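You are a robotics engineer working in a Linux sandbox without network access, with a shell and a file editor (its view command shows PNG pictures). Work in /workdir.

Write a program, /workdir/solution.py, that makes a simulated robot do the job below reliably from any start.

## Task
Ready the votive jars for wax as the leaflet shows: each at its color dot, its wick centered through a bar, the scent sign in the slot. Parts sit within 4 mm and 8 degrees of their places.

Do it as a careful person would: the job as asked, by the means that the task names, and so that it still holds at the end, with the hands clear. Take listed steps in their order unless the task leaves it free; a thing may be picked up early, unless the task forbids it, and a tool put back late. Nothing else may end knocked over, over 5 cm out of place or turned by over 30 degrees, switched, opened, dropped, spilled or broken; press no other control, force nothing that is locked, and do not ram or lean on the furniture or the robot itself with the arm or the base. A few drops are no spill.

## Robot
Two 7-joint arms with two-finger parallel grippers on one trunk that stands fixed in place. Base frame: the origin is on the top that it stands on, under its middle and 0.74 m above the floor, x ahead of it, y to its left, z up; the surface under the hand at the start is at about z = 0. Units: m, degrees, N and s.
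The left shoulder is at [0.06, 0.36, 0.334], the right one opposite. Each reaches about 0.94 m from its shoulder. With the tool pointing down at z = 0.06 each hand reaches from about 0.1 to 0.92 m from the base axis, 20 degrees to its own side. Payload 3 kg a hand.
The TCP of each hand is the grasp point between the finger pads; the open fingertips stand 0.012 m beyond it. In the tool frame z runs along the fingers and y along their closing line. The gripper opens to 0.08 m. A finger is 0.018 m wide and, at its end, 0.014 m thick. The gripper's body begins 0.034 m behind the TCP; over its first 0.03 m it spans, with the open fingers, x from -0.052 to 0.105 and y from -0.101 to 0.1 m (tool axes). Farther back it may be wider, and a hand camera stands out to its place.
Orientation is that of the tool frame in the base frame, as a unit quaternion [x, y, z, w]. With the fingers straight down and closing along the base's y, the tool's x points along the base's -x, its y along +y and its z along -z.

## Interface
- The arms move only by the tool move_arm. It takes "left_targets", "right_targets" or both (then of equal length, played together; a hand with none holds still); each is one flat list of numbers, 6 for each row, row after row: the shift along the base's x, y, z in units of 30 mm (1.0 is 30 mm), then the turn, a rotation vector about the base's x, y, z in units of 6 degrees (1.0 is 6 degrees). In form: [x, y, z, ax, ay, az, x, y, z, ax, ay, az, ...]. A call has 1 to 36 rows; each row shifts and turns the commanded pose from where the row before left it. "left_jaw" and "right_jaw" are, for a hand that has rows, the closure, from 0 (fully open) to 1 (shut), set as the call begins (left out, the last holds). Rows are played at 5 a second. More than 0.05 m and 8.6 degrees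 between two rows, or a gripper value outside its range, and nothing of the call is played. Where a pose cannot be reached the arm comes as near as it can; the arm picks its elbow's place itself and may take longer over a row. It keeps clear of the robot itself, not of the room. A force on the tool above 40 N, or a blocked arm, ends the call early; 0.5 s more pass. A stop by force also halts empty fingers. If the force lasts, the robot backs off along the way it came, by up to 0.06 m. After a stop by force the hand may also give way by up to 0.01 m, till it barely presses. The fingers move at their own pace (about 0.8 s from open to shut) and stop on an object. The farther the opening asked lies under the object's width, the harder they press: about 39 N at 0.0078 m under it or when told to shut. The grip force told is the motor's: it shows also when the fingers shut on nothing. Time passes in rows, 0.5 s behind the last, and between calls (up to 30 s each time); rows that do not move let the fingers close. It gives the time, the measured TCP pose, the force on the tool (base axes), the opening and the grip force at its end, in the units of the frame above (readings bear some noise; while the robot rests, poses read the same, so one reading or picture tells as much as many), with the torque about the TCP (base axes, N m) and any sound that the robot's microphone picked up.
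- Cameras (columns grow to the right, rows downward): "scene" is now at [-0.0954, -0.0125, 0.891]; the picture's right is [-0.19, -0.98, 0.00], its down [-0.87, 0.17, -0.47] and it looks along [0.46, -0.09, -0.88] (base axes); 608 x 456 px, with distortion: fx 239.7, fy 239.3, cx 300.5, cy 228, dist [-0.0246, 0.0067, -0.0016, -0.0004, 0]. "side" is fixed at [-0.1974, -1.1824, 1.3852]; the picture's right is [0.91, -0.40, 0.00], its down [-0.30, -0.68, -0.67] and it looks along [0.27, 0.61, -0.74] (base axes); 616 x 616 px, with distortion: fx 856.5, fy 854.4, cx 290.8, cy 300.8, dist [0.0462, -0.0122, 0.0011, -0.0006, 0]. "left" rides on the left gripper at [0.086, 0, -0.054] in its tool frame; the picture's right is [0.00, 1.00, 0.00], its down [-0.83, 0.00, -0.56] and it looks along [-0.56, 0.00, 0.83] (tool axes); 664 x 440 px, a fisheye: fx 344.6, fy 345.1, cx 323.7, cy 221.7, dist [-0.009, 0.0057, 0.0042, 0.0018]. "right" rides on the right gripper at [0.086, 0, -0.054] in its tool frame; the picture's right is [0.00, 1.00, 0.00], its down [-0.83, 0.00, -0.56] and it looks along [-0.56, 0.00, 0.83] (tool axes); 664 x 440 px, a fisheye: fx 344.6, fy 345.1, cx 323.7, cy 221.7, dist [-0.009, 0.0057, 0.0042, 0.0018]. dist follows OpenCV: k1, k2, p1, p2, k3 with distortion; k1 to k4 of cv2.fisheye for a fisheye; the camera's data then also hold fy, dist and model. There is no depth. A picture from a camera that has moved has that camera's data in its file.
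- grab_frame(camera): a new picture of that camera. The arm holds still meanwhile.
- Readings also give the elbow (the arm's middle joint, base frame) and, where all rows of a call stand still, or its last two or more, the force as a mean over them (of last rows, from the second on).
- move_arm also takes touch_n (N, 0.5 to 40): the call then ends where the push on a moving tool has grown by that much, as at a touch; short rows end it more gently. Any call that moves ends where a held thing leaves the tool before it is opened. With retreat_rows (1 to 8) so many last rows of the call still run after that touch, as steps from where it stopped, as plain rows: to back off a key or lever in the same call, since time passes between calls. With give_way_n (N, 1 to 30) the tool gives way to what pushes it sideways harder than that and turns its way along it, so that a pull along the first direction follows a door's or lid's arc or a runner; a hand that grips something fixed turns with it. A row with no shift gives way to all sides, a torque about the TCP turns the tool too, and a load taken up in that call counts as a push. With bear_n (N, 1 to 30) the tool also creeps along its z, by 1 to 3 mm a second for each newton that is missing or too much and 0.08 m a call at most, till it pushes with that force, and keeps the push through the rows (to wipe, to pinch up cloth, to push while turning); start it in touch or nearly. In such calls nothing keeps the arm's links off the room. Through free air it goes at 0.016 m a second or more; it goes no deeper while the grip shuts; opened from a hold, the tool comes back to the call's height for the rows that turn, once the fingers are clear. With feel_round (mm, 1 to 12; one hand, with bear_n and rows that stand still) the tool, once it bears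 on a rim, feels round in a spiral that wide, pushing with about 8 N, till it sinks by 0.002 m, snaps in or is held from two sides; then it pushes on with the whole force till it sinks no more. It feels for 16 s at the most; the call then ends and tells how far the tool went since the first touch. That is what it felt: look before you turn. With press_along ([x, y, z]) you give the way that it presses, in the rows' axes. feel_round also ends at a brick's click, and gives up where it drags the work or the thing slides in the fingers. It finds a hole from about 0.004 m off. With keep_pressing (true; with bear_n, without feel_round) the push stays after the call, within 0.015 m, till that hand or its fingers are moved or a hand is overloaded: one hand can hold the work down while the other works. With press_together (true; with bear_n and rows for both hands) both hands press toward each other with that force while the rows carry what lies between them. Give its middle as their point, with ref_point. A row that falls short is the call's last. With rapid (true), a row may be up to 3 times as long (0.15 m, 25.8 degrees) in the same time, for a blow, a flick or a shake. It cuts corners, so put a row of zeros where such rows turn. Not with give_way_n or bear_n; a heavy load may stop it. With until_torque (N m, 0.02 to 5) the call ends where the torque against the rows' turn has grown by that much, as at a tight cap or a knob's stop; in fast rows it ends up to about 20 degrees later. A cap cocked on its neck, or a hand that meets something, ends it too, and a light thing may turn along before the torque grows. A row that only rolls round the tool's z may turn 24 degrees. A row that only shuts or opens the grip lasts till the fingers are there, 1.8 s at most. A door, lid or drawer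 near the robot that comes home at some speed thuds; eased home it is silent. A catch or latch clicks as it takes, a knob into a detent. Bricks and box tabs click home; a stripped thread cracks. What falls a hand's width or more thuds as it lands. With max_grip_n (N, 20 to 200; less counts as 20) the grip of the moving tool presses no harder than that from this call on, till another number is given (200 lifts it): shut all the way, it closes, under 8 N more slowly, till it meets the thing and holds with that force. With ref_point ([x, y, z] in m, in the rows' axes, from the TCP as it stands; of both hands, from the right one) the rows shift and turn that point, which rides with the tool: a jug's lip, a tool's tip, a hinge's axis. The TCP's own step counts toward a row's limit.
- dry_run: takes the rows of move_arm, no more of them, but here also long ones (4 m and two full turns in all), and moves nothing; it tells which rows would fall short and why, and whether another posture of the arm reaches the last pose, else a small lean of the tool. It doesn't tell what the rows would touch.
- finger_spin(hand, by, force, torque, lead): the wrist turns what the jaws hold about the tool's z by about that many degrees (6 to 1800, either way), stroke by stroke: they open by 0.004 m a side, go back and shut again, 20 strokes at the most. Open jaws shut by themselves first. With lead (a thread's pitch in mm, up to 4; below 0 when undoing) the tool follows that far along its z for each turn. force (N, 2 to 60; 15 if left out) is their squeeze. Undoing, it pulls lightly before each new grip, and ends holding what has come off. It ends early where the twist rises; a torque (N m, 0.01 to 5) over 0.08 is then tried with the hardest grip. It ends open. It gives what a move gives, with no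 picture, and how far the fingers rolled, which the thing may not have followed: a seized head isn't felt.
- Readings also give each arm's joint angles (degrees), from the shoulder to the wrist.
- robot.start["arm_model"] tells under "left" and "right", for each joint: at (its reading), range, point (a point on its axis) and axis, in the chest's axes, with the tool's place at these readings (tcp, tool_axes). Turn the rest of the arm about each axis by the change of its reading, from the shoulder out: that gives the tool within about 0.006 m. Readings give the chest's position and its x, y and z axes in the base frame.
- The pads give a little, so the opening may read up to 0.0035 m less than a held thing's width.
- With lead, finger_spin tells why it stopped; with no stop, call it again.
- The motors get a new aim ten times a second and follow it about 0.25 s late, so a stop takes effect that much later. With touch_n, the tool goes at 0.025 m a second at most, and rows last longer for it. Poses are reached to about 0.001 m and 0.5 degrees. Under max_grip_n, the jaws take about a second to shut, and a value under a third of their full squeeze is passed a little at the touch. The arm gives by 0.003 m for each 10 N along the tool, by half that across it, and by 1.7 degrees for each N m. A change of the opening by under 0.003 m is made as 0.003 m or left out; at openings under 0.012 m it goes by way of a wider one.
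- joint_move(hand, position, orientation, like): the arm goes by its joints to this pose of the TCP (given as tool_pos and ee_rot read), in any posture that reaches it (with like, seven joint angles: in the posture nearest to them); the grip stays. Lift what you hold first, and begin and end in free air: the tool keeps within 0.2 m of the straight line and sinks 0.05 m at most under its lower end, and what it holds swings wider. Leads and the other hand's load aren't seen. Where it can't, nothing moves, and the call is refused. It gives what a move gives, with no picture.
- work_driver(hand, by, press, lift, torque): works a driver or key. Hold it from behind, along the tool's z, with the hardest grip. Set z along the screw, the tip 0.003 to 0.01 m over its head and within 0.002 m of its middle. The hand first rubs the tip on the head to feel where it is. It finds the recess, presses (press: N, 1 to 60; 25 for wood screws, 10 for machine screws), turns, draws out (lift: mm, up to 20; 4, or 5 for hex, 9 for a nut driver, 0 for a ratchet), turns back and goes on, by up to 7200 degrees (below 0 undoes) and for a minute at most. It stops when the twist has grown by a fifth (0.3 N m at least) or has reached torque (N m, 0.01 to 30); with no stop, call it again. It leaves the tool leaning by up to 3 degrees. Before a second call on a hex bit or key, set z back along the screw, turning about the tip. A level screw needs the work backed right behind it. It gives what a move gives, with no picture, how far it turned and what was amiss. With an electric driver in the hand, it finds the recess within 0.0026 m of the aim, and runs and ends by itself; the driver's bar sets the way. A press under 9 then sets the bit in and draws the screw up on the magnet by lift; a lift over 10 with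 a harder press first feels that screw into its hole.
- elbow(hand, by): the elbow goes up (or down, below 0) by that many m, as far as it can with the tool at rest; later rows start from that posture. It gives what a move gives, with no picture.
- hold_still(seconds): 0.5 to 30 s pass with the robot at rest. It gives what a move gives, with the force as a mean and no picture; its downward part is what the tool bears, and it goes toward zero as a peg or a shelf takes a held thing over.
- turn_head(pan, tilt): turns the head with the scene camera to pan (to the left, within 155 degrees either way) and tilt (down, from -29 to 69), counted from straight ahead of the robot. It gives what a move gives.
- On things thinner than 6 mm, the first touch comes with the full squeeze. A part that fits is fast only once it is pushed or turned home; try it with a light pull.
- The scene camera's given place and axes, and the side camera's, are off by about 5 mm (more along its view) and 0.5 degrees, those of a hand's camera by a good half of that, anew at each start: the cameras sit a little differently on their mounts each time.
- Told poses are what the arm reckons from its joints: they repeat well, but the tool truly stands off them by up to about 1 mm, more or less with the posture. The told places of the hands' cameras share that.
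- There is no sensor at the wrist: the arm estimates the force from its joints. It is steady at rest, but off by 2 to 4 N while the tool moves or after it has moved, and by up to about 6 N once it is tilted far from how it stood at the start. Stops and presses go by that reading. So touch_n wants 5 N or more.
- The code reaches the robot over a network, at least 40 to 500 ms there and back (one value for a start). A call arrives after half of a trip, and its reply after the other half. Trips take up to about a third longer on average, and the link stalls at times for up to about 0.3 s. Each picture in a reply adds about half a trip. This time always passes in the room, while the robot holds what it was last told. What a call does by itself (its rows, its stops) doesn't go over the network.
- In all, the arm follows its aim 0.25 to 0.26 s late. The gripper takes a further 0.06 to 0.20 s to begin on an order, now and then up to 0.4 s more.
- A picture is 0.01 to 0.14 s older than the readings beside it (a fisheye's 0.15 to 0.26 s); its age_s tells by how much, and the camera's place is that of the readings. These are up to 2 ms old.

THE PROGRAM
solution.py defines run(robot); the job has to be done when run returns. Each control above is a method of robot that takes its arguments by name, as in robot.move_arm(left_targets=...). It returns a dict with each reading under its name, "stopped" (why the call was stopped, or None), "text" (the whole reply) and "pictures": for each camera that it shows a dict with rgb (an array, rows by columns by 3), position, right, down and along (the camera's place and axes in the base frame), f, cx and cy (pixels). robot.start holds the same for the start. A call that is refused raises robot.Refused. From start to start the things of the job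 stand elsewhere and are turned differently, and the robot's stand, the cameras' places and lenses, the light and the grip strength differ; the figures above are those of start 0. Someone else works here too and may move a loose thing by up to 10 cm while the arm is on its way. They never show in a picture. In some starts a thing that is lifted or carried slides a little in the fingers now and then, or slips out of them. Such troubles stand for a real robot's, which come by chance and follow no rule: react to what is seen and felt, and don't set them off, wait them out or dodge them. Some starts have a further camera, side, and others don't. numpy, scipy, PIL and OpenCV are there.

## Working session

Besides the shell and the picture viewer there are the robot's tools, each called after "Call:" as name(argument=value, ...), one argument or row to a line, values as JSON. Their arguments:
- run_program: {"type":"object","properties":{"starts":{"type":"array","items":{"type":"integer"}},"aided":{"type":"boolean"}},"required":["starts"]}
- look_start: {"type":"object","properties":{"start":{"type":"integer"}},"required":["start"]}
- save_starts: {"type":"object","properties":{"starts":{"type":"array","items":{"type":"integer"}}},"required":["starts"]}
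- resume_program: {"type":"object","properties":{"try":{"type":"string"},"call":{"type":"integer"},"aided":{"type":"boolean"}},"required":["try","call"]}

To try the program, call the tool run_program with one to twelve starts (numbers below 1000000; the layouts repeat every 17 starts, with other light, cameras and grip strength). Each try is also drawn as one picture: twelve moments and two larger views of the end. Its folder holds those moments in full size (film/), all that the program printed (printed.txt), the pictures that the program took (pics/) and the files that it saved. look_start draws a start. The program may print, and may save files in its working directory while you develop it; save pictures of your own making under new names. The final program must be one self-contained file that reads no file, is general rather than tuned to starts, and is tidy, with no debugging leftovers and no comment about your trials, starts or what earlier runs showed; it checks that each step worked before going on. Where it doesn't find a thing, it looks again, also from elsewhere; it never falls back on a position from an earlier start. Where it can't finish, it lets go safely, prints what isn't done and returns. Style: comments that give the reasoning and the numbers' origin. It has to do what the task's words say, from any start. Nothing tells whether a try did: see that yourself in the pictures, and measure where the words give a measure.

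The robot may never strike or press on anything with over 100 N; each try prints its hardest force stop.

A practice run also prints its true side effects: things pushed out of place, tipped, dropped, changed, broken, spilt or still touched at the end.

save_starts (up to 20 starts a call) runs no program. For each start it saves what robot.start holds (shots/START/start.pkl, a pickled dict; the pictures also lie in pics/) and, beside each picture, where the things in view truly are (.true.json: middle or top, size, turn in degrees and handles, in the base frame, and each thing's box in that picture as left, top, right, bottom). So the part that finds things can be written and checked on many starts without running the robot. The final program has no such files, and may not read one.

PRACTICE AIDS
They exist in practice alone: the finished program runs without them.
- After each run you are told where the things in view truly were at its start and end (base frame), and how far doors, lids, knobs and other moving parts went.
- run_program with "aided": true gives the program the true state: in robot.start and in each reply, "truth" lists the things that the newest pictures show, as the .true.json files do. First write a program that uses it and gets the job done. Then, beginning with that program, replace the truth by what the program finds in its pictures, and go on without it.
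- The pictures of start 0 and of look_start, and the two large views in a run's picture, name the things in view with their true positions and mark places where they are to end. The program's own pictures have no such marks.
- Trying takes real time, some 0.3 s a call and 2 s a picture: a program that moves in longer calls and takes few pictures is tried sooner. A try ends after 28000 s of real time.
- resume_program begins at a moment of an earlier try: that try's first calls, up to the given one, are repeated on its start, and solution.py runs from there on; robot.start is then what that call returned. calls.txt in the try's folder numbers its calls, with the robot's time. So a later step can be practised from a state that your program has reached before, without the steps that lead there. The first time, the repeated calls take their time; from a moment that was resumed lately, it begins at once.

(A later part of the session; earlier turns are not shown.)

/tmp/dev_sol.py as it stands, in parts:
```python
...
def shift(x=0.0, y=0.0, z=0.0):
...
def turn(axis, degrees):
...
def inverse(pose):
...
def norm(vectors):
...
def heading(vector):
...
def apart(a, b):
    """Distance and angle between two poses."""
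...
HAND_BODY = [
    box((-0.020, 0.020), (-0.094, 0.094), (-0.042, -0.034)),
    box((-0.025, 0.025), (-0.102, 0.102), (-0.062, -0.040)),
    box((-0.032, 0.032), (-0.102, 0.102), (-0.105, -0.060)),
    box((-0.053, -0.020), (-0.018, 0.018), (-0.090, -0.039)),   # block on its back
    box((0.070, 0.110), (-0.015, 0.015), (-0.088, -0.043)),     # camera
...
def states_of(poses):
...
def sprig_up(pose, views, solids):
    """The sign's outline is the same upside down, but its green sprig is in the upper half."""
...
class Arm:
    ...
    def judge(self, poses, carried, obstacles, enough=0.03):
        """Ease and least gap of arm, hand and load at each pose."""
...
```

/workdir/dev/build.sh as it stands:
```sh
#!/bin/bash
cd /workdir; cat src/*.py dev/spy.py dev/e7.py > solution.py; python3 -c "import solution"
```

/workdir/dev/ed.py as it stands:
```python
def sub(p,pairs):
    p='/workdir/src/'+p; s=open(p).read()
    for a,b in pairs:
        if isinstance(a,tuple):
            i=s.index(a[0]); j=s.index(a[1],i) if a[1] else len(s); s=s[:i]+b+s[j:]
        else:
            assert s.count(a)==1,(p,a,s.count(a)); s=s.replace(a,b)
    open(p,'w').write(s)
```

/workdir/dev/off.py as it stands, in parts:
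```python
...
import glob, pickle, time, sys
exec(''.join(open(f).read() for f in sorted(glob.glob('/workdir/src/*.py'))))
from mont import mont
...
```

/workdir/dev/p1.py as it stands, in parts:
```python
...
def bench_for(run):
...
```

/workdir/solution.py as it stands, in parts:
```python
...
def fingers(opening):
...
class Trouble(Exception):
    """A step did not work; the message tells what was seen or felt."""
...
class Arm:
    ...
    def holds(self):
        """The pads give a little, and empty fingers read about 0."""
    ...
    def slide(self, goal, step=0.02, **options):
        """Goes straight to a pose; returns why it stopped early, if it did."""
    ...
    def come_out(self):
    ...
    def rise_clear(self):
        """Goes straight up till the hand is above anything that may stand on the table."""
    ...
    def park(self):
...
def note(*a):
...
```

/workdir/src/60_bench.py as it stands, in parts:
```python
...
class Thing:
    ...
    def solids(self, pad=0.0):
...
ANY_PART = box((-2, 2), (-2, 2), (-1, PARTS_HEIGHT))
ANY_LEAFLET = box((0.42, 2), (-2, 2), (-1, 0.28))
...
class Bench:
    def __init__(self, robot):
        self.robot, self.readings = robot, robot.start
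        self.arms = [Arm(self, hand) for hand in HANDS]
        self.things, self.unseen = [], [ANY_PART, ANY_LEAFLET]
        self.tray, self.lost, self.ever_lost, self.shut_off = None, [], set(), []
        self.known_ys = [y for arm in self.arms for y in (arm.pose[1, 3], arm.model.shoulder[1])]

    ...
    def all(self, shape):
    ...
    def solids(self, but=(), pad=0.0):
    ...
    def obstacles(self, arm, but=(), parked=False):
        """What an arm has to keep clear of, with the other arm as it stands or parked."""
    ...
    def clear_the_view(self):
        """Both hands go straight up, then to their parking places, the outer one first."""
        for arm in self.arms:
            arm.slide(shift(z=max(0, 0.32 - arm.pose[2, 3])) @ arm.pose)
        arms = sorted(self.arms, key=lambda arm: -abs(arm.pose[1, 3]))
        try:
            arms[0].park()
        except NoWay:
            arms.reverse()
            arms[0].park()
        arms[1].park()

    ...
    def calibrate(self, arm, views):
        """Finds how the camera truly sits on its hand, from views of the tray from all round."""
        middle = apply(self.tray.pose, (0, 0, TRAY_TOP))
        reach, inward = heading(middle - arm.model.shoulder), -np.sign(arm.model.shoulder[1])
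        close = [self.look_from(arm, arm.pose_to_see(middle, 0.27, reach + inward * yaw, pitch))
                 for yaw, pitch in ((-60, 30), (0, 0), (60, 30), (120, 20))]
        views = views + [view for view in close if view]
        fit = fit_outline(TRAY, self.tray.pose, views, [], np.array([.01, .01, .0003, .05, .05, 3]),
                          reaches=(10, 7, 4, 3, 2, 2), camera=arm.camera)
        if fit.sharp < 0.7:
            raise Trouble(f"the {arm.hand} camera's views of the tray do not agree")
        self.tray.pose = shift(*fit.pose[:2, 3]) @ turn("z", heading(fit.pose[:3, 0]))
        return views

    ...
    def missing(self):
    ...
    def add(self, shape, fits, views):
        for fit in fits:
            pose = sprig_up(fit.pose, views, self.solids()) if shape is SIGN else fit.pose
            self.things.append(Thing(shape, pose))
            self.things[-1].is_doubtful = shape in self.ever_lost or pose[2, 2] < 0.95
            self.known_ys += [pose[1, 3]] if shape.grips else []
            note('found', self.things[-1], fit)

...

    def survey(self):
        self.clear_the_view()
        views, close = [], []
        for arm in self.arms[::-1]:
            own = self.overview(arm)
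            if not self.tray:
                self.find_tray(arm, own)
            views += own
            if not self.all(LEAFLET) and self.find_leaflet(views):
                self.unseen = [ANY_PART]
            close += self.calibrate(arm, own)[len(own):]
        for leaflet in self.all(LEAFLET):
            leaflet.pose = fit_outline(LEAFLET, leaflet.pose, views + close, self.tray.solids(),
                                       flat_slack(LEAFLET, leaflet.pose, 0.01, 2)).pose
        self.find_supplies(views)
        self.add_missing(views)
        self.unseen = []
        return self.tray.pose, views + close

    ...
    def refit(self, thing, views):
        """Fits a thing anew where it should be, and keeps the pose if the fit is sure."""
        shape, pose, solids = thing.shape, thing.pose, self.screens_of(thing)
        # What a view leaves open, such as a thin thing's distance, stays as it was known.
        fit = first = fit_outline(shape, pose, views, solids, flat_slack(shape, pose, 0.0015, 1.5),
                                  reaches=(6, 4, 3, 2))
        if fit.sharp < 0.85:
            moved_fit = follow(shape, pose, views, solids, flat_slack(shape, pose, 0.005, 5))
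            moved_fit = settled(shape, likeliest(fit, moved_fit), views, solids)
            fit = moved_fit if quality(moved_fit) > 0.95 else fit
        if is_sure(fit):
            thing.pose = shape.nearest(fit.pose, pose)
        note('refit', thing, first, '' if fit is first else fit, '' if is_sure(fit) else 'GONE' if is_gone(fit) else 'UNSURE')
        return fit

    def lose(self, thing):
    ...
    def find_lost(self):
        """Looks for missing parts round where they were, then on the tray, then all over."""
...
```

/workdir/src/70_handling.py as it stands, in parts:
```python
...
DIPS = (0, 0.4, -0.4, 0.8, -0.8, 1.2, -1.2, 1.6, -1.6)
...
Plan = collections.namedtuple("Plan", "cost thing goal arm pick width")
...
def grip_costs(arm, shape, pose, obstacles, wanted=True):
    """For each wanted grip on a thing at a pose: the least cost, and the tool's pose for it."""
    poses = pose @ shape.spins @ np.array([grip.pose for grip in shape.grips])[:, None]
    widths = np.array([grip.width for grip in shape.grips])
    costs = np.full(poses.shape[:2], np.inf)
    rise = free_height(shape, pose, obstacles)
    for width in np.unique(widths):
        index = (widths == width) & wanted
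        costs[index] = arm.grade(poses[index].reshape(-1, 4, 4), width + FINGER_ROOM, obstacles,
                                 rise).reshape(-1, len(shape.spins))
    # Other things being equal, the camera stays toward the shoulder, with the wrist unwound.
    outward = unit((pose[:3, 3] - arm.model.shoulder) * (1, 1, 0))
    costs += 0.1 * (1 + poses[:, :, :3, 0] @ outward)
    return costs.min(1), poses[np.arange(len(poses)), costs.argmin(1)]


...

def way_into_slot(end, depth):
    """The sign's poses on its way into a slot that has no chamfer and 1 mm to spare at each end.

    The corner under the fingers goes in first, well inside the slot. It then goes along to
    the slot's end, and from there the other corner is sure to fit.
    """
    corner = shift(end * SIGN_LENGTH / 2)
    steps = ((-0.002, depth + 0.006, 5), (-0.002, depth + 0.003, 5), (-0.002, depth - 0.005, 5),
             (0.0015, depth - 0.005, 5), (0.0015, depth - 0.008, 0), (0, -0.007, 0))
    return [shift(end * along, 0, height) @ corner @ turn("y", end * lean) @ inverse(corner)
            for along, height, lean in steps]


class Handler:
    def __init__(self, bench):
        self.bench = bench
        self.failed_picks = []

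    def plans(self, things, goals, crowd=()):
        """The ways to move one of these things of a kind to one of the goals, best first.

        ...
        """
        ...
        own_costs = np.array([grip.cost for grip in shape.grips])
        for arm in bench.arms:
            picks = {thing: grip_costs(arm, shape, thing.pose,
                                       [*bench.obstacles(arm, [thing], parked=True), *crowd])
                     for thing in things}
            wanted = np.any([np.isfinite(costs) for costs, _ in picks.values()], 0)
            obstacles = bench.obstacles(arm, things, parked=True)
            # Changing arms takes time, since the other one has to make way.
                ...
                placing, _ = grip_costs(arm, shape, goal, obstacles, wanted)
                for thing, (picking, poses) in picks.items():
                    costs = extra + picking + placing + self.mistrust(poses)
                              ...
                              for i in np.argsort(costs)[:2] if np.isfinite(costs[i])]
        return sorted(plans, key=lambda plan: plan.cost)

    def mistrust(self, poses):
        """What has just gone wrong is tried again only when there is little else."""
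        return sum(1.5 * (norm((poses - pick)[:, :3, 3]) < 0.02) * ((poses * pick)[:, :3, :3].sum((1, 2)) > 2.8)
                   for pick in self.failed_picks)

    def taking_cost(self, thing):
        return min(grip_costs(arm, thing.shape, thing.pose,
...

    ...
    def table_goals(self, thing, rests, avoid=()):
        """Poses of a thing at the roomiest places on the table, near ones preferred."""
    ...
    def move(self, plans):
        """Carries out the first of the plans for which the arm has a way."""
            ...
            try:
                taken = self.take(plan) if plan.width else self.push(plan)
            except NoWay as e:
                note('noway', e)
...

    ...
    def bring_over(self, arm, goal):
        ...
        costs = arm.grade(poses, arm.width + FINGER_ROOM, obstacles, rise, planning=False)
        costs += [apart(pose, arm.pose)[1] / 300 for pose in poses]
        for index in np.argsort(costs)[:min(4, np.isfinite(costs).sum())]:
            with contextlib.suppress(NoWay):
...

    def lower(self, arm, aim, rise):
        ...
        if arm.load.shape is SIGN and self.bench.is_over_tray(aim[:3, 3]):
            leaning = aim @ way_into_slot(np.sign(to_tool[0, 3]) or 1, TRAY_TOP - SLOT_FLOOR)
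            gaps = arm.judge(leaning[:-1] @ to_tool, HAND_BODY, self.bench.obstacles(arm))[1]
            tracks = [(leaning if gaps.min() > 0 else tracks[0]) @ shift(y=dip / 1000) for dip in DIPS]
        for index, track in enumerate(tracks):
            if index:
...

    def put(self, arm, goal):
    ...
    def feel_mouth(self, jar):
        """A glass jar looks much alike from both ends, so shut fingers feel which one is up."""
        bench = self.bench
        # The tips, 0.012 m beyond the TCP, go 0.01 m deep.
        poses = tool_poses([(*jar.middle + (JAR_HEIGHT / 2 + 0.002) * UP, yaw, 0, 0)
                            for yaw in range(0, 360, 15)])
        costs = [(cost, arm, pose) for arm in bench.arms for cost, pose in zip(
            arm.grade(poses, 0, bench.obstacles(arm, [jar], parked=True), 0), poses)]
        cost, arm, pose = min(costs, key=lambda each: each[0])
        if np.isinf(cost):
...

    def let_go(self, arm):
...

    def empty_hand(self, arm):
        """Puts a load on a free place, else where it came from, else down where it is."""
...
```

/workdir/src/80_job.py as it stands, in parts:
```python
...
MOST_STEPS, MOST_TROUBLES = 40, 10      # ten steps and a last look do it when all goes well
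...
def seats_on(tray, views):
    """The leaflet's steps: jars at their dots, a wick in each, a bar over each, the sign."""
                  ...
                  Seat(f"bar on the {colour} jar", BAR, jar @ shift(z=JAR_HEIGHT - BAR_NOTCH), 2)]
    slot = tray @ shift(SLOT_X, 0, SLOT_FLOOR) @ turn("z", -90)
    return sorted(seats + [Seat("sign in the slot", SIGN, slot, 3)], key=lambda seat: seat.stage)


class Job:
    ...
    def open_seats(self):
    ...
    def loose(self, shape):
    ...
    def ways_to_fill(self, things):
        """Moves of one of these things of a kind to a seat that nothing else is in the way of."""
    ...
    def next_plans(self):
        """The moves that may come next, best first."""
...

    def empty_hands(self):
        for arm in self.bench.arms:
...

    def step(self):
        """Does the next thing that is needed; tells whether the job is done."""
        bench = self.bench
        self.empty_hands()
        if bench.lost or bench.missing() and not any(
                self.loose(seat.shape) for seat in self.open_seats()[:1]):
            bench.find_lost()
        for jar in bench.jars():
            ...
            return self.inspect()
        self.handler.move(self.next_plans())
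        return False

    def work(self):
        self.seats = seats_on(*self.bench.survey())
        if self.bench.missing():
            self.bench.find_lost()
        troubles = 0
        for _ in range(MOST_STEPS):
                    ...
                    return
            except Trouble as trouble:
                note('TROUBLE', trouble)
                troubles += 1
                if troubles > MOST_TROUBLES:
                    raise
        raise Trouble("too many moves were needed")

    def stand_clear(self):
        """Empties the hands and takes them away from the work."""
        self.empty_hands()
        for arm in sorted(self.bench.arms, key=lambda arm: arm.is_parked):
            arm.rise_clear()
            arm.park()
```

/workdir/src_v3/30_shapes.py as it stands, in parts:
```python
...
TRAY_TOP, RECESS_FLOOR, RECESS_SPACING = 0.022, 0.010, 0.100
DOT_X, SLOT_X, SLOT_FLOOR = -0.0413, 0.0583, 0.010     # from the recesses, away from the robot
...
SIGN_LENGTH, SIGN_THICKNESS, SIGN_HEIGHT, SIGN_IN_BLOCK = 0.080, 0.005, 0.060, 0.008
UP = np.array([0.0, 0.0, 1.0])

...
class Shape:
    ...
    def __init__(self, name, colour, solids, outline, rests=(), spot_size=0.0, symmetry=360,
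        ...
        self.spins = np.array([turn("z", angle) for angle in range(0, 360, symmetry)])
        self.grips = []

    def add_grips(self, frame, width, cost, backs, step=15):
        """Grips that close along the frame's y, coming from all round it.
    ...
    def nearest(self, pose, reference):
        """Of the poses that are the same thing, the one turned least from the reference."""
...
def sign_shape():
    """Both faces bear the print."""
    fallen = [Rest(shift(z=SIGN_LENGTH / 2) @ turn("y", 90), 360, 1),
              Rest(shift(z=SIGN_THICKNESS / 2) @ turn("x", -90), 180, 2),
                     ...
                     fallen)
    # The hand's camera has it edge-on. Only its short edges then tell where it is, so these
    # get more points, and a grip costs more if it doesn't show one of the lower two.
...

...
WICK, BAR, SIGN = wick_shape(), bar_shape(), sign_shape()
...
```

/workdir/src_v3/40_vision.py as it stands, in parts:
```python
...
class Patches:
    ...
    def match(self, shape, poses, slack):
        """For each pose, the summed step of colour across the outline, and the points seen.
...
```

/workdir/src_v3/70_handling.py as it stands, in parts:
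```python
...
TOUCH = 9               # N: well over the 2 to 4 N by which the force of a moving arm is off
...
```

```bash
cd /workdir/dev; cp -r ../src ../src_v4; cat > /tmp/e8.py <<'E'
import sys; sys.path.insert(0,'/workdir/dev')
from ed import sub
sub('30_shapes.py',[
('''        self.grips = []

''','''        self.spin_costs = np.zeros(len(self.spins))
        self.grips = []

'''),
('''    """Both faces bear the print."""
''',''),
('''    # The hand's camera has it edge-on.''','''    # Both faces bear the print. Still, the one that was in front stays there if that is easy.
    sign.spin_costs[1] = 1.2
    # The hand's camera has it edge-on.'''),
])
sub('60_bench.py',[
('''            pose = sprig_up(fit.pose, views, self.solids()) if shape is SIGN else fit.pose
''','''            pose = fit.pose
            if shape is SIGN:
                pose = SIGN.nearest(sprig_up(pose, views, self.solids()), SIGN_FACING)
''')])
sub('30_shapes.py',[('''UP = np.array''','''SIGN_FACING = turn("z", -90)                            # as it stands in the slot
UP = np.array''')])
sub('80_job.py',[('SLOT_FLOOR) @ turn("z", -90)','SLOT_FLOOR) @ SIGN_FACING')])
sub('70_handling.py',[
('''    """For each wanted grip on a thing at a pose: the least cost, and the tool's pose for it."""''',
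 '''    """For each wanted grip and each spin of a thing at a pose: the cost and the tool's pose."""'''),
('''    costs += 0.1 * (1 + poses[:, :, :3, 0] @ outward)
    return costs.min(1), poses[np.arange(len(poses)), costs.argmin(1)]
''','''    return costs + 0.1 * (1 + poses[:, :, :3, 0] @ outward), poses
'''),
('''            wanted = np.any([np.isfinite(costs) for costs, _ in picks.values()], 0)
''','''            wanted = np.any([np.isfinite(costs) for costs, _ in picks.values()], (0, 2))
'''),
(('''                for thing, (picking, poses) in picks.items():''','''        return sorted(plans, key'''),
'''                placing = np.min([np.roll(placing, -spin, 1) + cost
                                  for spin, cost in enumerate(shape.spin_costs)], 0)
                for thing, (picking, poses) in picks.items():
                    costs = extra[:, None] + picking + placing + self.mistrust(poses)
                    plans += [Plan(costs[i].min(), thing, goal, arm, poses[i, costs[i].argmin()],
                                   shape.grips[i].width)
                              for i in np.argsort(costs.min(1))[:2] if np.isfinite(costs[i].min())]
'''),
(('''        return sum(1.5 * (norm''','''    def taking_cost'''),'''        return sum(1.5 * (norm((poses - pick)[..., :3, 3]) < 0.02)
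                   * (np.abs(poses - pick)[..., :3, :3].max((-1, -2)) < 0.4)
                   for pick in self.failed_picks)

'''),
('''        costs += [apart(pose, arm.pose)[1] / 300 for pose in poses]
''','''        costs += shape.spin_costs + [apart(pose, arm.pose)[1] / 300 for pose in poses]
'''),
(('def way_into_slot','class Handler'),'''def way_into_slot(end, lean):
    """The sign's poses on its way into a slot that has no chamfer and 1 mm to spare at each end.

    Leaning, it has the corner under the fingers go in first, well inside the slot. That then
    goes along to the slot's end, and from there the other corner is sure to fit.
    """
    corner, rim = shift(end * SIGN_LENGTH / 2), TRAY_TOP - SLOT_FLOOR
    inside, home = (-0.002, 0.0015) if lean else (0, 0)
    steps = ((inside, rim + 0.006, lean), (inside, rim + 0.003, lean), (inside, rim - 0.005, lean),
             (home, rim - 0.005, lean), (home, rim - 0.008, 0), (0, -0.007, 0))
    return np.array([shift(end * along, 0, height) @ corner @ turn("y", end * angle)
                     @ inverse(corner) for along, height, angle in steps])


'''),
(('''            leaning = aim @ way_into_slot''','''        for index, track in enumerate(tracks)'''),
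'''            # Edge-on, a turn of several degrees in the fingers can escape the camera.
            for lean in (10, 7, 4, 0):
                track = aim @ way_into_slot(np.sign(to_tool[0, 3]) or 1, lean)
                ease, gaps = arm.judge(track[:-1] @ to_tool, HAND_BODY, self.bench.obstacles(arm))
                if gaps.min() > 0.001 and ease.min() > -0.1:
                    break
            tracks = [track @ shift(y=dip / 1000) for dip in DIPS]
'''),
])
E
python3 /tmp/e8.py; cat > p6.py <<'E'
from p1 import *
for run in sys.argv[1:]:
    job=bench_for(run); b=job.bench
    for s in job.seats[:9]: job.loose(s.shape)[0].pose=s.pose
    t=b.all(SIGN)[0]; out=[]
    for c in (0,1.2,100):
        SIGN.spin_costs[1]=c; P=job.ways_to_fill([t])
        out.append(f"{P[0].cost:.2f} {P[0].arm.hand} y{states_of(P[0].pick)[0][3]:.0f} p{states_of(P[0].pick)[0][4]:.0f}" if P else 'none')
    print(run,round(heading(t.pose[:3,0])),out,flush=True)
E
(timeout 570 python3 p6.py 016_start0 016_start1 015_start19 015_start20 023_start21 023_start22 023_start23 023_start24 > /tmp/a.txt 2>&1 &); timeout 560 python3 p6.py 023_start25 023_start26 023_start27 017_start11 017_start12 017_start13 017_start14 023_start32 017_start16; sleep 10; cat /tmp/a.txt
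```

```text
023_start25 -100 ['3.14 right y80 p15', '3.14 right y80 p15', '3.14 right y80 p15']
023_start26 -65 ['2.09 right y-65 p15', '3.02 right y115 p-30', '3.02 right y115 p-30']
023_start27 -111 ['2.01 right y69 p15', '2.01 right y69 p15', '2.01 right y69 p15']
017_start11 -100 ['2.61 right y80 p15', '2.61 right y80 p15', '2.61 right y80 p15']
017_start12 -105 ['1.62 right y75 p-1', '1.62 right y75 p-1', '1.62 right y75 p-1']
017_start13 -89 ['2.79 left y-89 p15', '2.79 left y-89 p15', '2.79 left y-89 p15']
017_start14 -79 ['2.39 right y-79 p15', '2.79 left y-79 p-0', '2.79 left y-79 p-0']
023_start32 -116 ['2.05 right y64 p15', '2.05 right y64 p15', '2.05 right y64 p15']
017_start16 -107 ['2.95 right y73 p-30', '2.95 right y73 p-30', '2.95 right y73 p-30']
016_start0 -95 ['2.10 right y85 p15', '2.10 right y85 p15', '2.10 right y85 p15']
016_start1 -82 ['2.23 right y-82 p16', '2.41 right y98 p-31', '2.41 right y98 p-31']
015_start19 -96 ['2.34 right y84 p15', '2.34 right y84 p15', '2.34 right y84 p15']
015_start20 -71 ['2.33 left y-71 p-0', '2.33 left y-71 p-0', '2.33 left y-71 p-0']
023_start21 -88 ['2.37 left y-88 p-0', '2.37 left y-88 p-0', '2.37 left y-88 p-0']
023_start22 -81 ['2.58 right y-81 p15', '3.05 right y99 p-30', '3.05 right y99 p-30']
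023_start23 -84 ['2.03 left y-84 p15', '2.03 left y-84 p15', '2.03 left y-84 p15']
023_start24 -63 ['2.21 right y-63 p15', '2.55 right y117 p15', '2.55 right y117 p15']
```

```bash
cd /workdir/dev; cat > /tmp/e9.py <<'E'
import sys; sys.path.insert(0,'/workdir/dev')
from ed import sub
sub('80_job.py',[
('''        self.handler.move(self.next_plans())
        return False
''','''        plans = self.next_plans()
        if not plans:
            # What seems out of reach may have been seen wrongly, so it is looked for anew.
            seat = self.open_seats()[0]
            for thing in self.loose(seat.shape):
                bench.lose(thing)
            raise Trouble(f"no way was found to put the {seat.name}")
        self.handler.move(plans)
        return False
'''),
('''            except Trouble as trouble:
                note('TROUBLE', trouble)
                troubles += 1
                if troubles > MOST_TROUBLES:
                    raise
''','''            except (Trouble, self.bench.robot.Refused) as trouble:
                note('TROUBLE', trouble)
                troubles += 1
                if troubles > MOST_TROUBLES:
                    raise
                print(f"Trying again, since {trouble}.")
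'''),
(('    def stand_clear',None),'''    def stand_clear(self):
        """Empties the hands and takes them away from the work."""
        for arm in sorted(self.bench.arms, key=lambda arm: arm.is_parked):
            try:
                if arm.load:
                    self.handler.empty_hand(arm)
            except Trouble:
                self.handler.set_down(arm)
            arm.rise_clear()
            with contextlib.suppress(Trouble):
                arm.park()


def run(robot):
    job = Job(robot)
    try:
        job.work()
    except Exception as reason:     # whatever went wrong, the hands have to let go safely
        print(f"Giving up, since {reason}.")
    job.stand_clear()
    undone = [seat.name for seat in job.open_seats()] if job.seats else ["all of the job"]
    print(f"Not done: {', '.join(undone)}." if undone else "The jars are ready for wax.")
'''),
('''        if bench.lost or bench.missing() and not any(
                self.loose(seat.shape) for seat in self.open_seats()[:1]):
''','''        if bench.lost or any(not self.loose(seat.shape) for seat in self.open_seats()[:1]):
'''),
('''        self.empty_hands()
        if bench.lost''','''        for arm in bench.arms:
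            if arm.load:
                self.handler.empty_hand(arm)
        if bench.lost'''),
(('    def empty_hands','    def step'),''),
('''        self.seats = seats_on(*self.bench.survey())
        if self.bench.missing():
            self.bench.find_lost()
''',''),
('''        bench = self.bench
        for arm in bench.arms:
            if arm.load:''','''        bench = self.bench
        if not self.seats:
            self.seats = seats_on(*bench.survey())
            if bench.missing():
                bench.find_lost()
        for arm in bench.arms:
            if arm.load:'''),
])
sub('70_handling.py',[
(('    def empty_hand',None),'''    def set_down(self, arm):
        """Lowers what the fingers still hold onto whatever is below, and lets go."""
        thing = arm.load
        if not thing:
            return
        if arm.holds():
            arm.slide(shift(z=-arm.pose[2, 3]) @ arm.pose, 0.004, touch_n=TOUCH)
        self.let_go(arm)
        # It is sought below where it left the fingers.
        thing.pose = shift(z=-thing.pose[2, 3]) @ thing.pose
        self.bench.lose(thing)

    def empty_hand(self, arm):
        """Puts a load on a free place, else where it came from, else down where it is."""
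        if arm.holds():
            arm.come_out()
            rests = sorted(arm.load.shape.rests, key=lambda rest: rest.steps)
            goals = [goal for rest in rests for goal in self.table_goals(arm.load, [rest])]
            for goal in goals + [arm.source]:
                with contextlib.suppress(NoWay):
                    self.put(arm, goal)
                    return
        self.set_down(arm)
'''),
])
sub('60_bench.py',[
('''    def survey(self):
        self.clear_the_view()
''','''    def survey(self):
        """Finds the tray and all that stands round it; returns the tray's pose and the views."""
        self.things, self.tray, self.unseen = [], None, [ANY_PART, ANY_LEAFLET]
        self.clear_the_view()
'''),
('''        self.things, self.unseen = [], [ANY_PART, ANY_LEAFLET]
''','''        self.things, self.unseen = [], []
'''),
])
E
python3 /tmp/e9.py; cat > final.py <<'E'
import glob,re
s=''.join(open(f).read() for f in sorted(glob.glob('/workdir/src/*.py')))
L=[l for l in s.split('\n') if not re.match(r'\s*(if .*: )?note\(',l)]
s='\n'.join(L).replace('except NoWay as e:','except NoWay:').replace('fit = first = fit_outline','fit = fit_outline')
assert 'note(' not in s
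open('/workdir/solution.py','w').write(s); compile(s,'solution.py','exec')
print(len(L),'lines; long:',[i+1 for i,l in enumerate(s.split('\n')) if len(l)>100])
E
python3 final.py; sed -n 1,215p ../src/40_vision.py
```

```text
2367 lines; long: [457, 533, 535, 761, 867, 876, 942, 1101, 1104, 1105, 1215, 1226, 1494, 1552, 1617, 1645, 1706, 1915, 2128, 2170, 2252, 2302]


# ----------------------------------------------------------------------------
# Seeing. A thing is first sought by its colour, then its outline is fitted to edges.
# ----------------------------------------------------------------------------

def camera_pose(picture):
    left, _, right = np.linalg.svd(np.array([picture[k] for k in ("right", "down", "along")]).T)
    return pose_of(picture["position"], left @ right)


def ramp(values, low, high):
    return np.clip((values - low) / (high - low), 0, 1)


def colour_maps(image):
    """How much each pixel looks like each material, in a picture where the tray is white.

    Hues are shares of the brightness, so shade changes little. Measured (red, yellow):
    table (0.10, 0.05), bars (0.07, 0.09), amber (0.20, 0.18), green (-0.26, 0.19),
    blue (-0.10, -0.28); the table has a third of the tray's brightness.
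    """
    total = image.sum(2) + 0.05
    red, yellow = (image[..., 0] - image[..., 1]) / total, (image[..., 1] - image[..., 2]) / total
    warm, bright = red + yellow, total / 3
    maps = {"amber": ramp(warm, 0.22, 0.30) * ramp(yellow, 0.09, 0.13) * ramp(red, 0.11, 0.15),
            "green": ramp(-red, 0.04, 0.10) * ramp(yellow, 0.0, 0.05) * ramp(-warm, -0.14, -0.08),
            "blue": ramp(-yellow, 0.05, 0.13) * ramp(-warm, 0.10, 0.18),
            "tan": (ramp(yellow - 0.6 * red, 0.012, 0.04) * ramp(red, 0.02, 0.045)
                    * ramp(-red, -0.17, -0.13) * ramp(bright, 0.2, 0.35)),
            "cream": ramp(-np.hypot(red, yellow), -0.10, -0.06) * ramp(bright, 0.48, 0.62),
            "dark": (ramp(-np.hypot(red + 0.015, yellow + 0.025), -0.09, -0.05)
                     * ramp(-bright, -0.46, -0.36)),
            "olive": ramp(-red, 0.01, 0.04) * ramp(yellow, 0.11, 0.16) * ramp(warm, 0.03, 0.08)}
    # A thin wick is told from the table's sheen by being lighter than what lies round it.
    # Before the tray, which is as light, it only stands out as a thin line.
    blue, greyish = image[..., 2], ramp(-np.hypot(red, yellow), -0.14, -0.09)
    around, beside = (cv2.medianBlur(np.clip(blue * 160, 0, 255).astype(np.uint8), width) / 160
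                      for width in (61, 15))
    maps["pale"] = greyish * ramp(blue - np.minimum(around, 0.45), 0.08, 0.2)
    maps["thin"] = greyish * ramp(np.abs(blue - beside), 0.04, 0.12) * ramp(blue, 0.3, 0.42)
    maps["dot"] = np.maximum.reduce([maps[colour] for colour in COLOURS])
    return {name: values.astype(np.float32) for name, values in maps.items()}


def sample(image, pixels):
    flat = np.asarray(pixels, np.float32).reshape(-1, 2)
    rows = np.pad(flat, ((0, -len(flat) % 256 or 256), (0, 0))).reshape(-1, 256, 2)
    values = cv2.remap(image, rows, None, cv2.INTER_LINEAR, borderMode=cv2.BORDER_REPLICATE)
    return values.reshape(-1, *image.shape[2:])[:len(flat)].reshape(pixels.shape[:-1]
                                                                    + image.shape[2:])


def silhouette(outline, eyes):
    """Which edge points show from which eye, and their outward directions across the view."""
    rays = outline[:, POINT] - eyes[:, None]
    facing = [(rays * outline[:, face]).sum(2) < 0 for face in (FACE, OTHER_FACE)]
    # An edge that runs toward the eye crowds all its points into a few pixels.
    crosswise = np.abs((unit(rays) * outline[:, TANGENT]).sum(2)) < 0.95
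    eye, edge = np.nonzero((facing[0] != facing[1]) & crosswise)
    outward = unit(np.cross(outline[edge, TANGENT], rays[eye, edge]))
    return eye, edge, outward * np.sign((outward * outline[edge, OUTWARD]).sum(1))[:, None]


class Camera:
    """What is learnt about a hand's camera during the job."""

    def __init__(self):
        self.mount_error = np.eye(4)    # from the told pose to the true one
        self.white = None               # the tray's colour in its pictures


class View:
    """One fisheye picture, with the robot's solids as they stood when it was taken."""

    def __init__(self, picture, camera, screens):
        self.picture, self.camera, self.screens = picture, camera, screens
        self.told = camera_pose(picture)
        self.focal = np.array([picture["f"], picture["fy"]])
        self.centre = np.array([picture["cx"], picture["cy"]])
        self.size = np.array(picture["rgb"].shape[1::-1])
        # The lens as a table from the angle off the axis to the radius in the picture.
        self.angles = np.linspace(0, 1.4, 700)
        self.radii = self.angles * np.polyval([*picture["dist"][::-1], 1], self.angles ** 2)
        self.grid = np.stack(np.meshgrid(*[np.arange(0, n, 4) for n in self.size]), -1)
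        self.free = ~self.covered(screens)
        rgb = picture["rgb"].astype(np.float32)
        if camera.white is None:
            camera.white = self._tray_colour(rgb)
        self.image = cv2.GaussianBlur(rgb / camera.white, (0, 0), 0.7)
        self.maps = colour_maps(self.image)

    def _tray_colour(self, rgb):
        """Tray and leaflet are the lightest things on the table."""
        points = self.on_level(self.grid, 0)
        colours = rgb[::4, ::4][self.free & within_table(points) & (np.abs(points[..., 1]) < 0.45)]
        lightness = colours.min(1)
        return np.median(colours[lightness > 0.9 * np.percentile(lightness, 96)], 0)

    @property
    def pose(self):
        return self.told @ self.camera.mount_error

    def to_pixels(self, local):
        side = np.hypot(local[..., 0], local[..., 1]) + 1e-12
        radius = np.interp(np.arctan2(side, local[..., 2]), self.angles, self.radii)
        return self.centre + self.focal * local[..., :2] * (radius / side)[..., None]

    def to_rays(self, pixels):
        offsets = (pixels - self.centre) / self.focal
        angle = np.interp(norm(offsets), self.radii, self.angles)[..., None]
        return np.concatenate([unit(offsets) * np.sin(angle), np.cos(angle)], -1)

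    def project(self, points):
        return self.to_pixels(apply(inverse(self.pose), points))

    def on_level(self, pixels, z):
        pose = self.pose
        rays = self.to_rays(pixels) @ pose[:3, :3].T
        return pose[:3, 3] + rays * ((z - pose[2, 3]) / np.minimum(rays[..., 2:], -1e-3))

    def inside(self, pixels, margin=4):
        # The picture's corners lie outside the lens's circle.
        return (((pixels > margin) & (pixels < self.size - 1 - margin)).all(-1)
                & (norm((pixels - self.centre) / self.focal) < 1.08))

    def hidden(self, points, solids):
        return hidden_from(self.pose[:3, 3], points, solids)

    def covered(self, solids):
        """Every fourth pixel: whether one of the solids stands before the table there."""
        points = self.on_level(self.grid, 0).reshape(-1, 3)
        return self.hidden(points, solids).reshape(self.grid.shape[:2])

    def find_edges(self, shape, pose, reach, solids):
        """Seeks the picture's edge within reach (pixels) of each visible point of the outline."""
        relative = inverse(self.pose) @ pose
        _, edge, outward = silhouette(shape.outline, inverse(relative)[None, :3, 3])
        outline = shape.outline[edge]
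        pixels = self.to_pixels(apply(relative, outline[:, POINT]))
        own = placed(shape.solids, pose, -0.0006)
        seen = self.inside(pixels) & ~self.hidden(apply(pose, outline[:, POINT]),
                                                  self.screens + solids + own)
        outline, outward, pixels = outline[seen], outward[seen], pixels[seen]
        across = unit(self.to_pixels(apply(relative, outline[:, POINT] + 1e-4 * outward)) - pixels)
        offsets = np.arange(-reach - 3, reach + 3.1, 0.5)
        line = pixels[:, None] + offsets[:, None] * across[:, None]
        sideways = across[:, None, ::-1] * (1.2, -1.2)
        profile = sum(sample(self.image, line + i * sideways) for i in (-1, 0, 1)) / 3
        likeness = sample(self.maps[shape.colour], line)
        # Slope and colour step at each offset within reach, and one more on either side.
        slope = norm(profile[:, 7:-3] - profile[:, 3:-7])
        inner = np.maximum.reduce([likeness[:, i:i - 10] for i in (0, 2, 4)])
        step = (inner - likeness[:, 10:])[:, 1:-1]
        before, here, after = slope[:, :-2], slope[:, 1:-1], slope[:, 2:]
        offsets = offsets[6:-6]
        # The grain of the pictures makes slopes up to about 0.03.
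        merit = ((here >= before) & (here > after) & (here > 0.03)) * here / (here + 0.06)
        merit = merit * np.clip(0.5 + step * (outline[:, INSET, 2:] > 0), 0.25, None)
        best = (merit * np.exp(-(offsets / reach) ** 2)).argmax(1)
        pick = np.arange(len(best)), best
        offset = offsets[best] + 0.25 * (before - after)[pick] / np.minimum(
            (before - 2 * here + after)[pick], -1e-9).clip(None, -1e-9)
        found = merit[pick] > 0.05
        rays = self.to_rays(pixels + offset[:, None] * across)
        normals = unit(np.cross(outline[:, TANGENT] @ relative[:3, :3].T, rays))
        normals *= np.sign((normals @ relative[:3, :3] * outward).sum(1))[:, None]
        inner, outer = [sample(self.maps[shape.colour], self.to_pixels(apply(
            relative, outline[:, POINT] + outward * by))) for by in (-outline[:, INSET, 2:], 0.003)]
        return Edges(outline[found, POINT], normals[found], offset[found], len(outline),
                     (inner - outer)[outline[:, INSET, 2] > 0])


class Patches:
    """Where a view shows a colour, apart from what the robot and the known solids cover."""

    def __init__(self, view, colour, solids):
        self.view, self.likeness = view, view.maps[colour]
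        self.free = (view.free & ~view.covered(placed(solids, np.eye(4), 0.002))).astype(np.float32)
        # The blurred rim of a known thing must not pass for a thin one.
        clear = cv2.resize(self.free, None, fx=4, fy=4)[1:, 1:] > 0.99
        self.unclaimed = self.likeness * np.pad(clear, ((0, 1), (0, 1)))[:view.size[1], :view.size[0]]
        self._grown = {}

    def shows(self, pixels):
        return self.view.inside(pixels) & (sample(self.free, pixels / 4) > 0.9)

    def grown(self, radius):
        if radius not in self._grown:
            disc = cv2.getStructuringElement(cv2.MORPH_ELLIPSE, (2 * radius + 1,) * 2)
            self._grown[radius] = cv2.dilate(self.unclaimed, disc)
        return self._grown[radius]

    def match(self, shape, poses, slack):
        """For each pose, the summed step of colour across the outline, and the points seen.

        With slack, the outline may be off by about that much.
        """
        outline, view = shape.outline[shape.outline[:, INSET, 2] > 0][::3], self.view
        relative = inverse(view.pose) @ poses
        eyes = -np.einsum("nji,nj->ni", relative[:, :3, :3], relative[:, :3, 3])
        which, edge, outward = silhouette(outline, eyes)
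        points = np.einsum("nij,nj->ni", relative[which, :3, :3], outline[edge, POINT])
        points += relative[which, :3, 3]
        outward = np.einsum("nij,nj->ni", relative[which, :3, :3], outward)
        inner = view.to_pixels(points - outward * outline[edge, INSET, 2:])
        outer = view.to_pixels(points + outward * (0.002 + slack))
        grow = round(view.focal[0] * slack / np.median(norm(relative[:, :3, 3])))
        seen = self.shows(outer)
        step = (sample(self.grown(grow), inner) - sample(self.likeness, outer)) * seen
        return np.bincount(which, step, len(poses)), np.bincount(which, seen, len(poses))


# Points of a shape, the planes through the camera in which the picture shows them, how far
# (pixels) from where they were expected, how many were sought, and the steps of colour there.
```

```bash
cd /workdir; ls; wc -l src/*.py solution.py; cat dev/final.py; cat dev/build.sh; cat dev/e7.py
```

```text
dev
pics
runs
shots
solution.py
src
src_v1
src_v2
src_v3
src_v4
start0
v
   184 src/10_geometry.py
   150 src/20_robot_shape.py
   245 src/30_shapes.py
   540 src/40_vision.py
   281 src/50_arm.py
   342 src/60_bench.py
   377 src/70_handling.py
   259 src/80_job.py
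  2366 solution.py
  4744 total
import glob,re
s=''.join(open(f).read() for f in sorted(glob.glob('/workdir/src/*.py')))
L=[l for l in s.split('\n') if not re.match(r'\s*(if .*: )?note\(',l)]
s='\n'.join(L).replace('except NoWay as e:','except NoWay:').replace('fit = first = fit_outline','fit = fit_outline')
assert 'note(' not in s
open('/workdir/solution.py','w').write(s); compile(s,'solution.py','exec')
print(len(L),'lines; long:',[i+1 for i,l in enumerate(s.split('\n')) if len(l)>100])
#!/bin/bash
cd /workdir; cat src/*.py dev/spy.py dev/e7.py > solution.py; python3 -c "import solution"
SPY=None; NOTES=[]
def fmt(x):
    if isinstance(x,Thing): return x.shape.name+' '+true_err(SPY.truth,x.shape,x.pose)
    if isinstance(x,Fit): return f's{x.sharp:.2f}c{x.colour:.2f}n{x.points}'
    if isinstance(x,np.ndarray) and x.shape==(4,4): return str(np.round(np.r_[x[:3,3]*1000,Rotation.from_matrix(x[:3,:3]).as_rotvec(degrees=True)],1))
    if isinstance(x,np.ndarray): return str(np.round(x,4))
    return str(x)
def note(*a):
    NOTES.append(f"[{SPY.calls} p{len(SPY.log)-1} {SPY.last['clock']:.0f}s cpu{time.process_time():.0f}] "+' '.join(fmt(x) for x in a).replace('  ',' ').replace('  ',' '))
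    SPY.tag=str(a[0])
def run(robot):
    global SPY,JOB
    np.set_printoptions(suppress=True,linewidth=200)
    SPY=Spy(robot); JOB=job=Job(SPY)
    try:
        try: job.work()
        except Trouble as e: note('TROUBLE final',e)
        note('END',[s.name for s in job.open_seats()])
        job.stand_clear()
    finally:
        open('notes.txt','w').write('\n'.join(NOTES)+'\n')
        pickle.dump(SPY.log,open('log.pkl','wb'))
```

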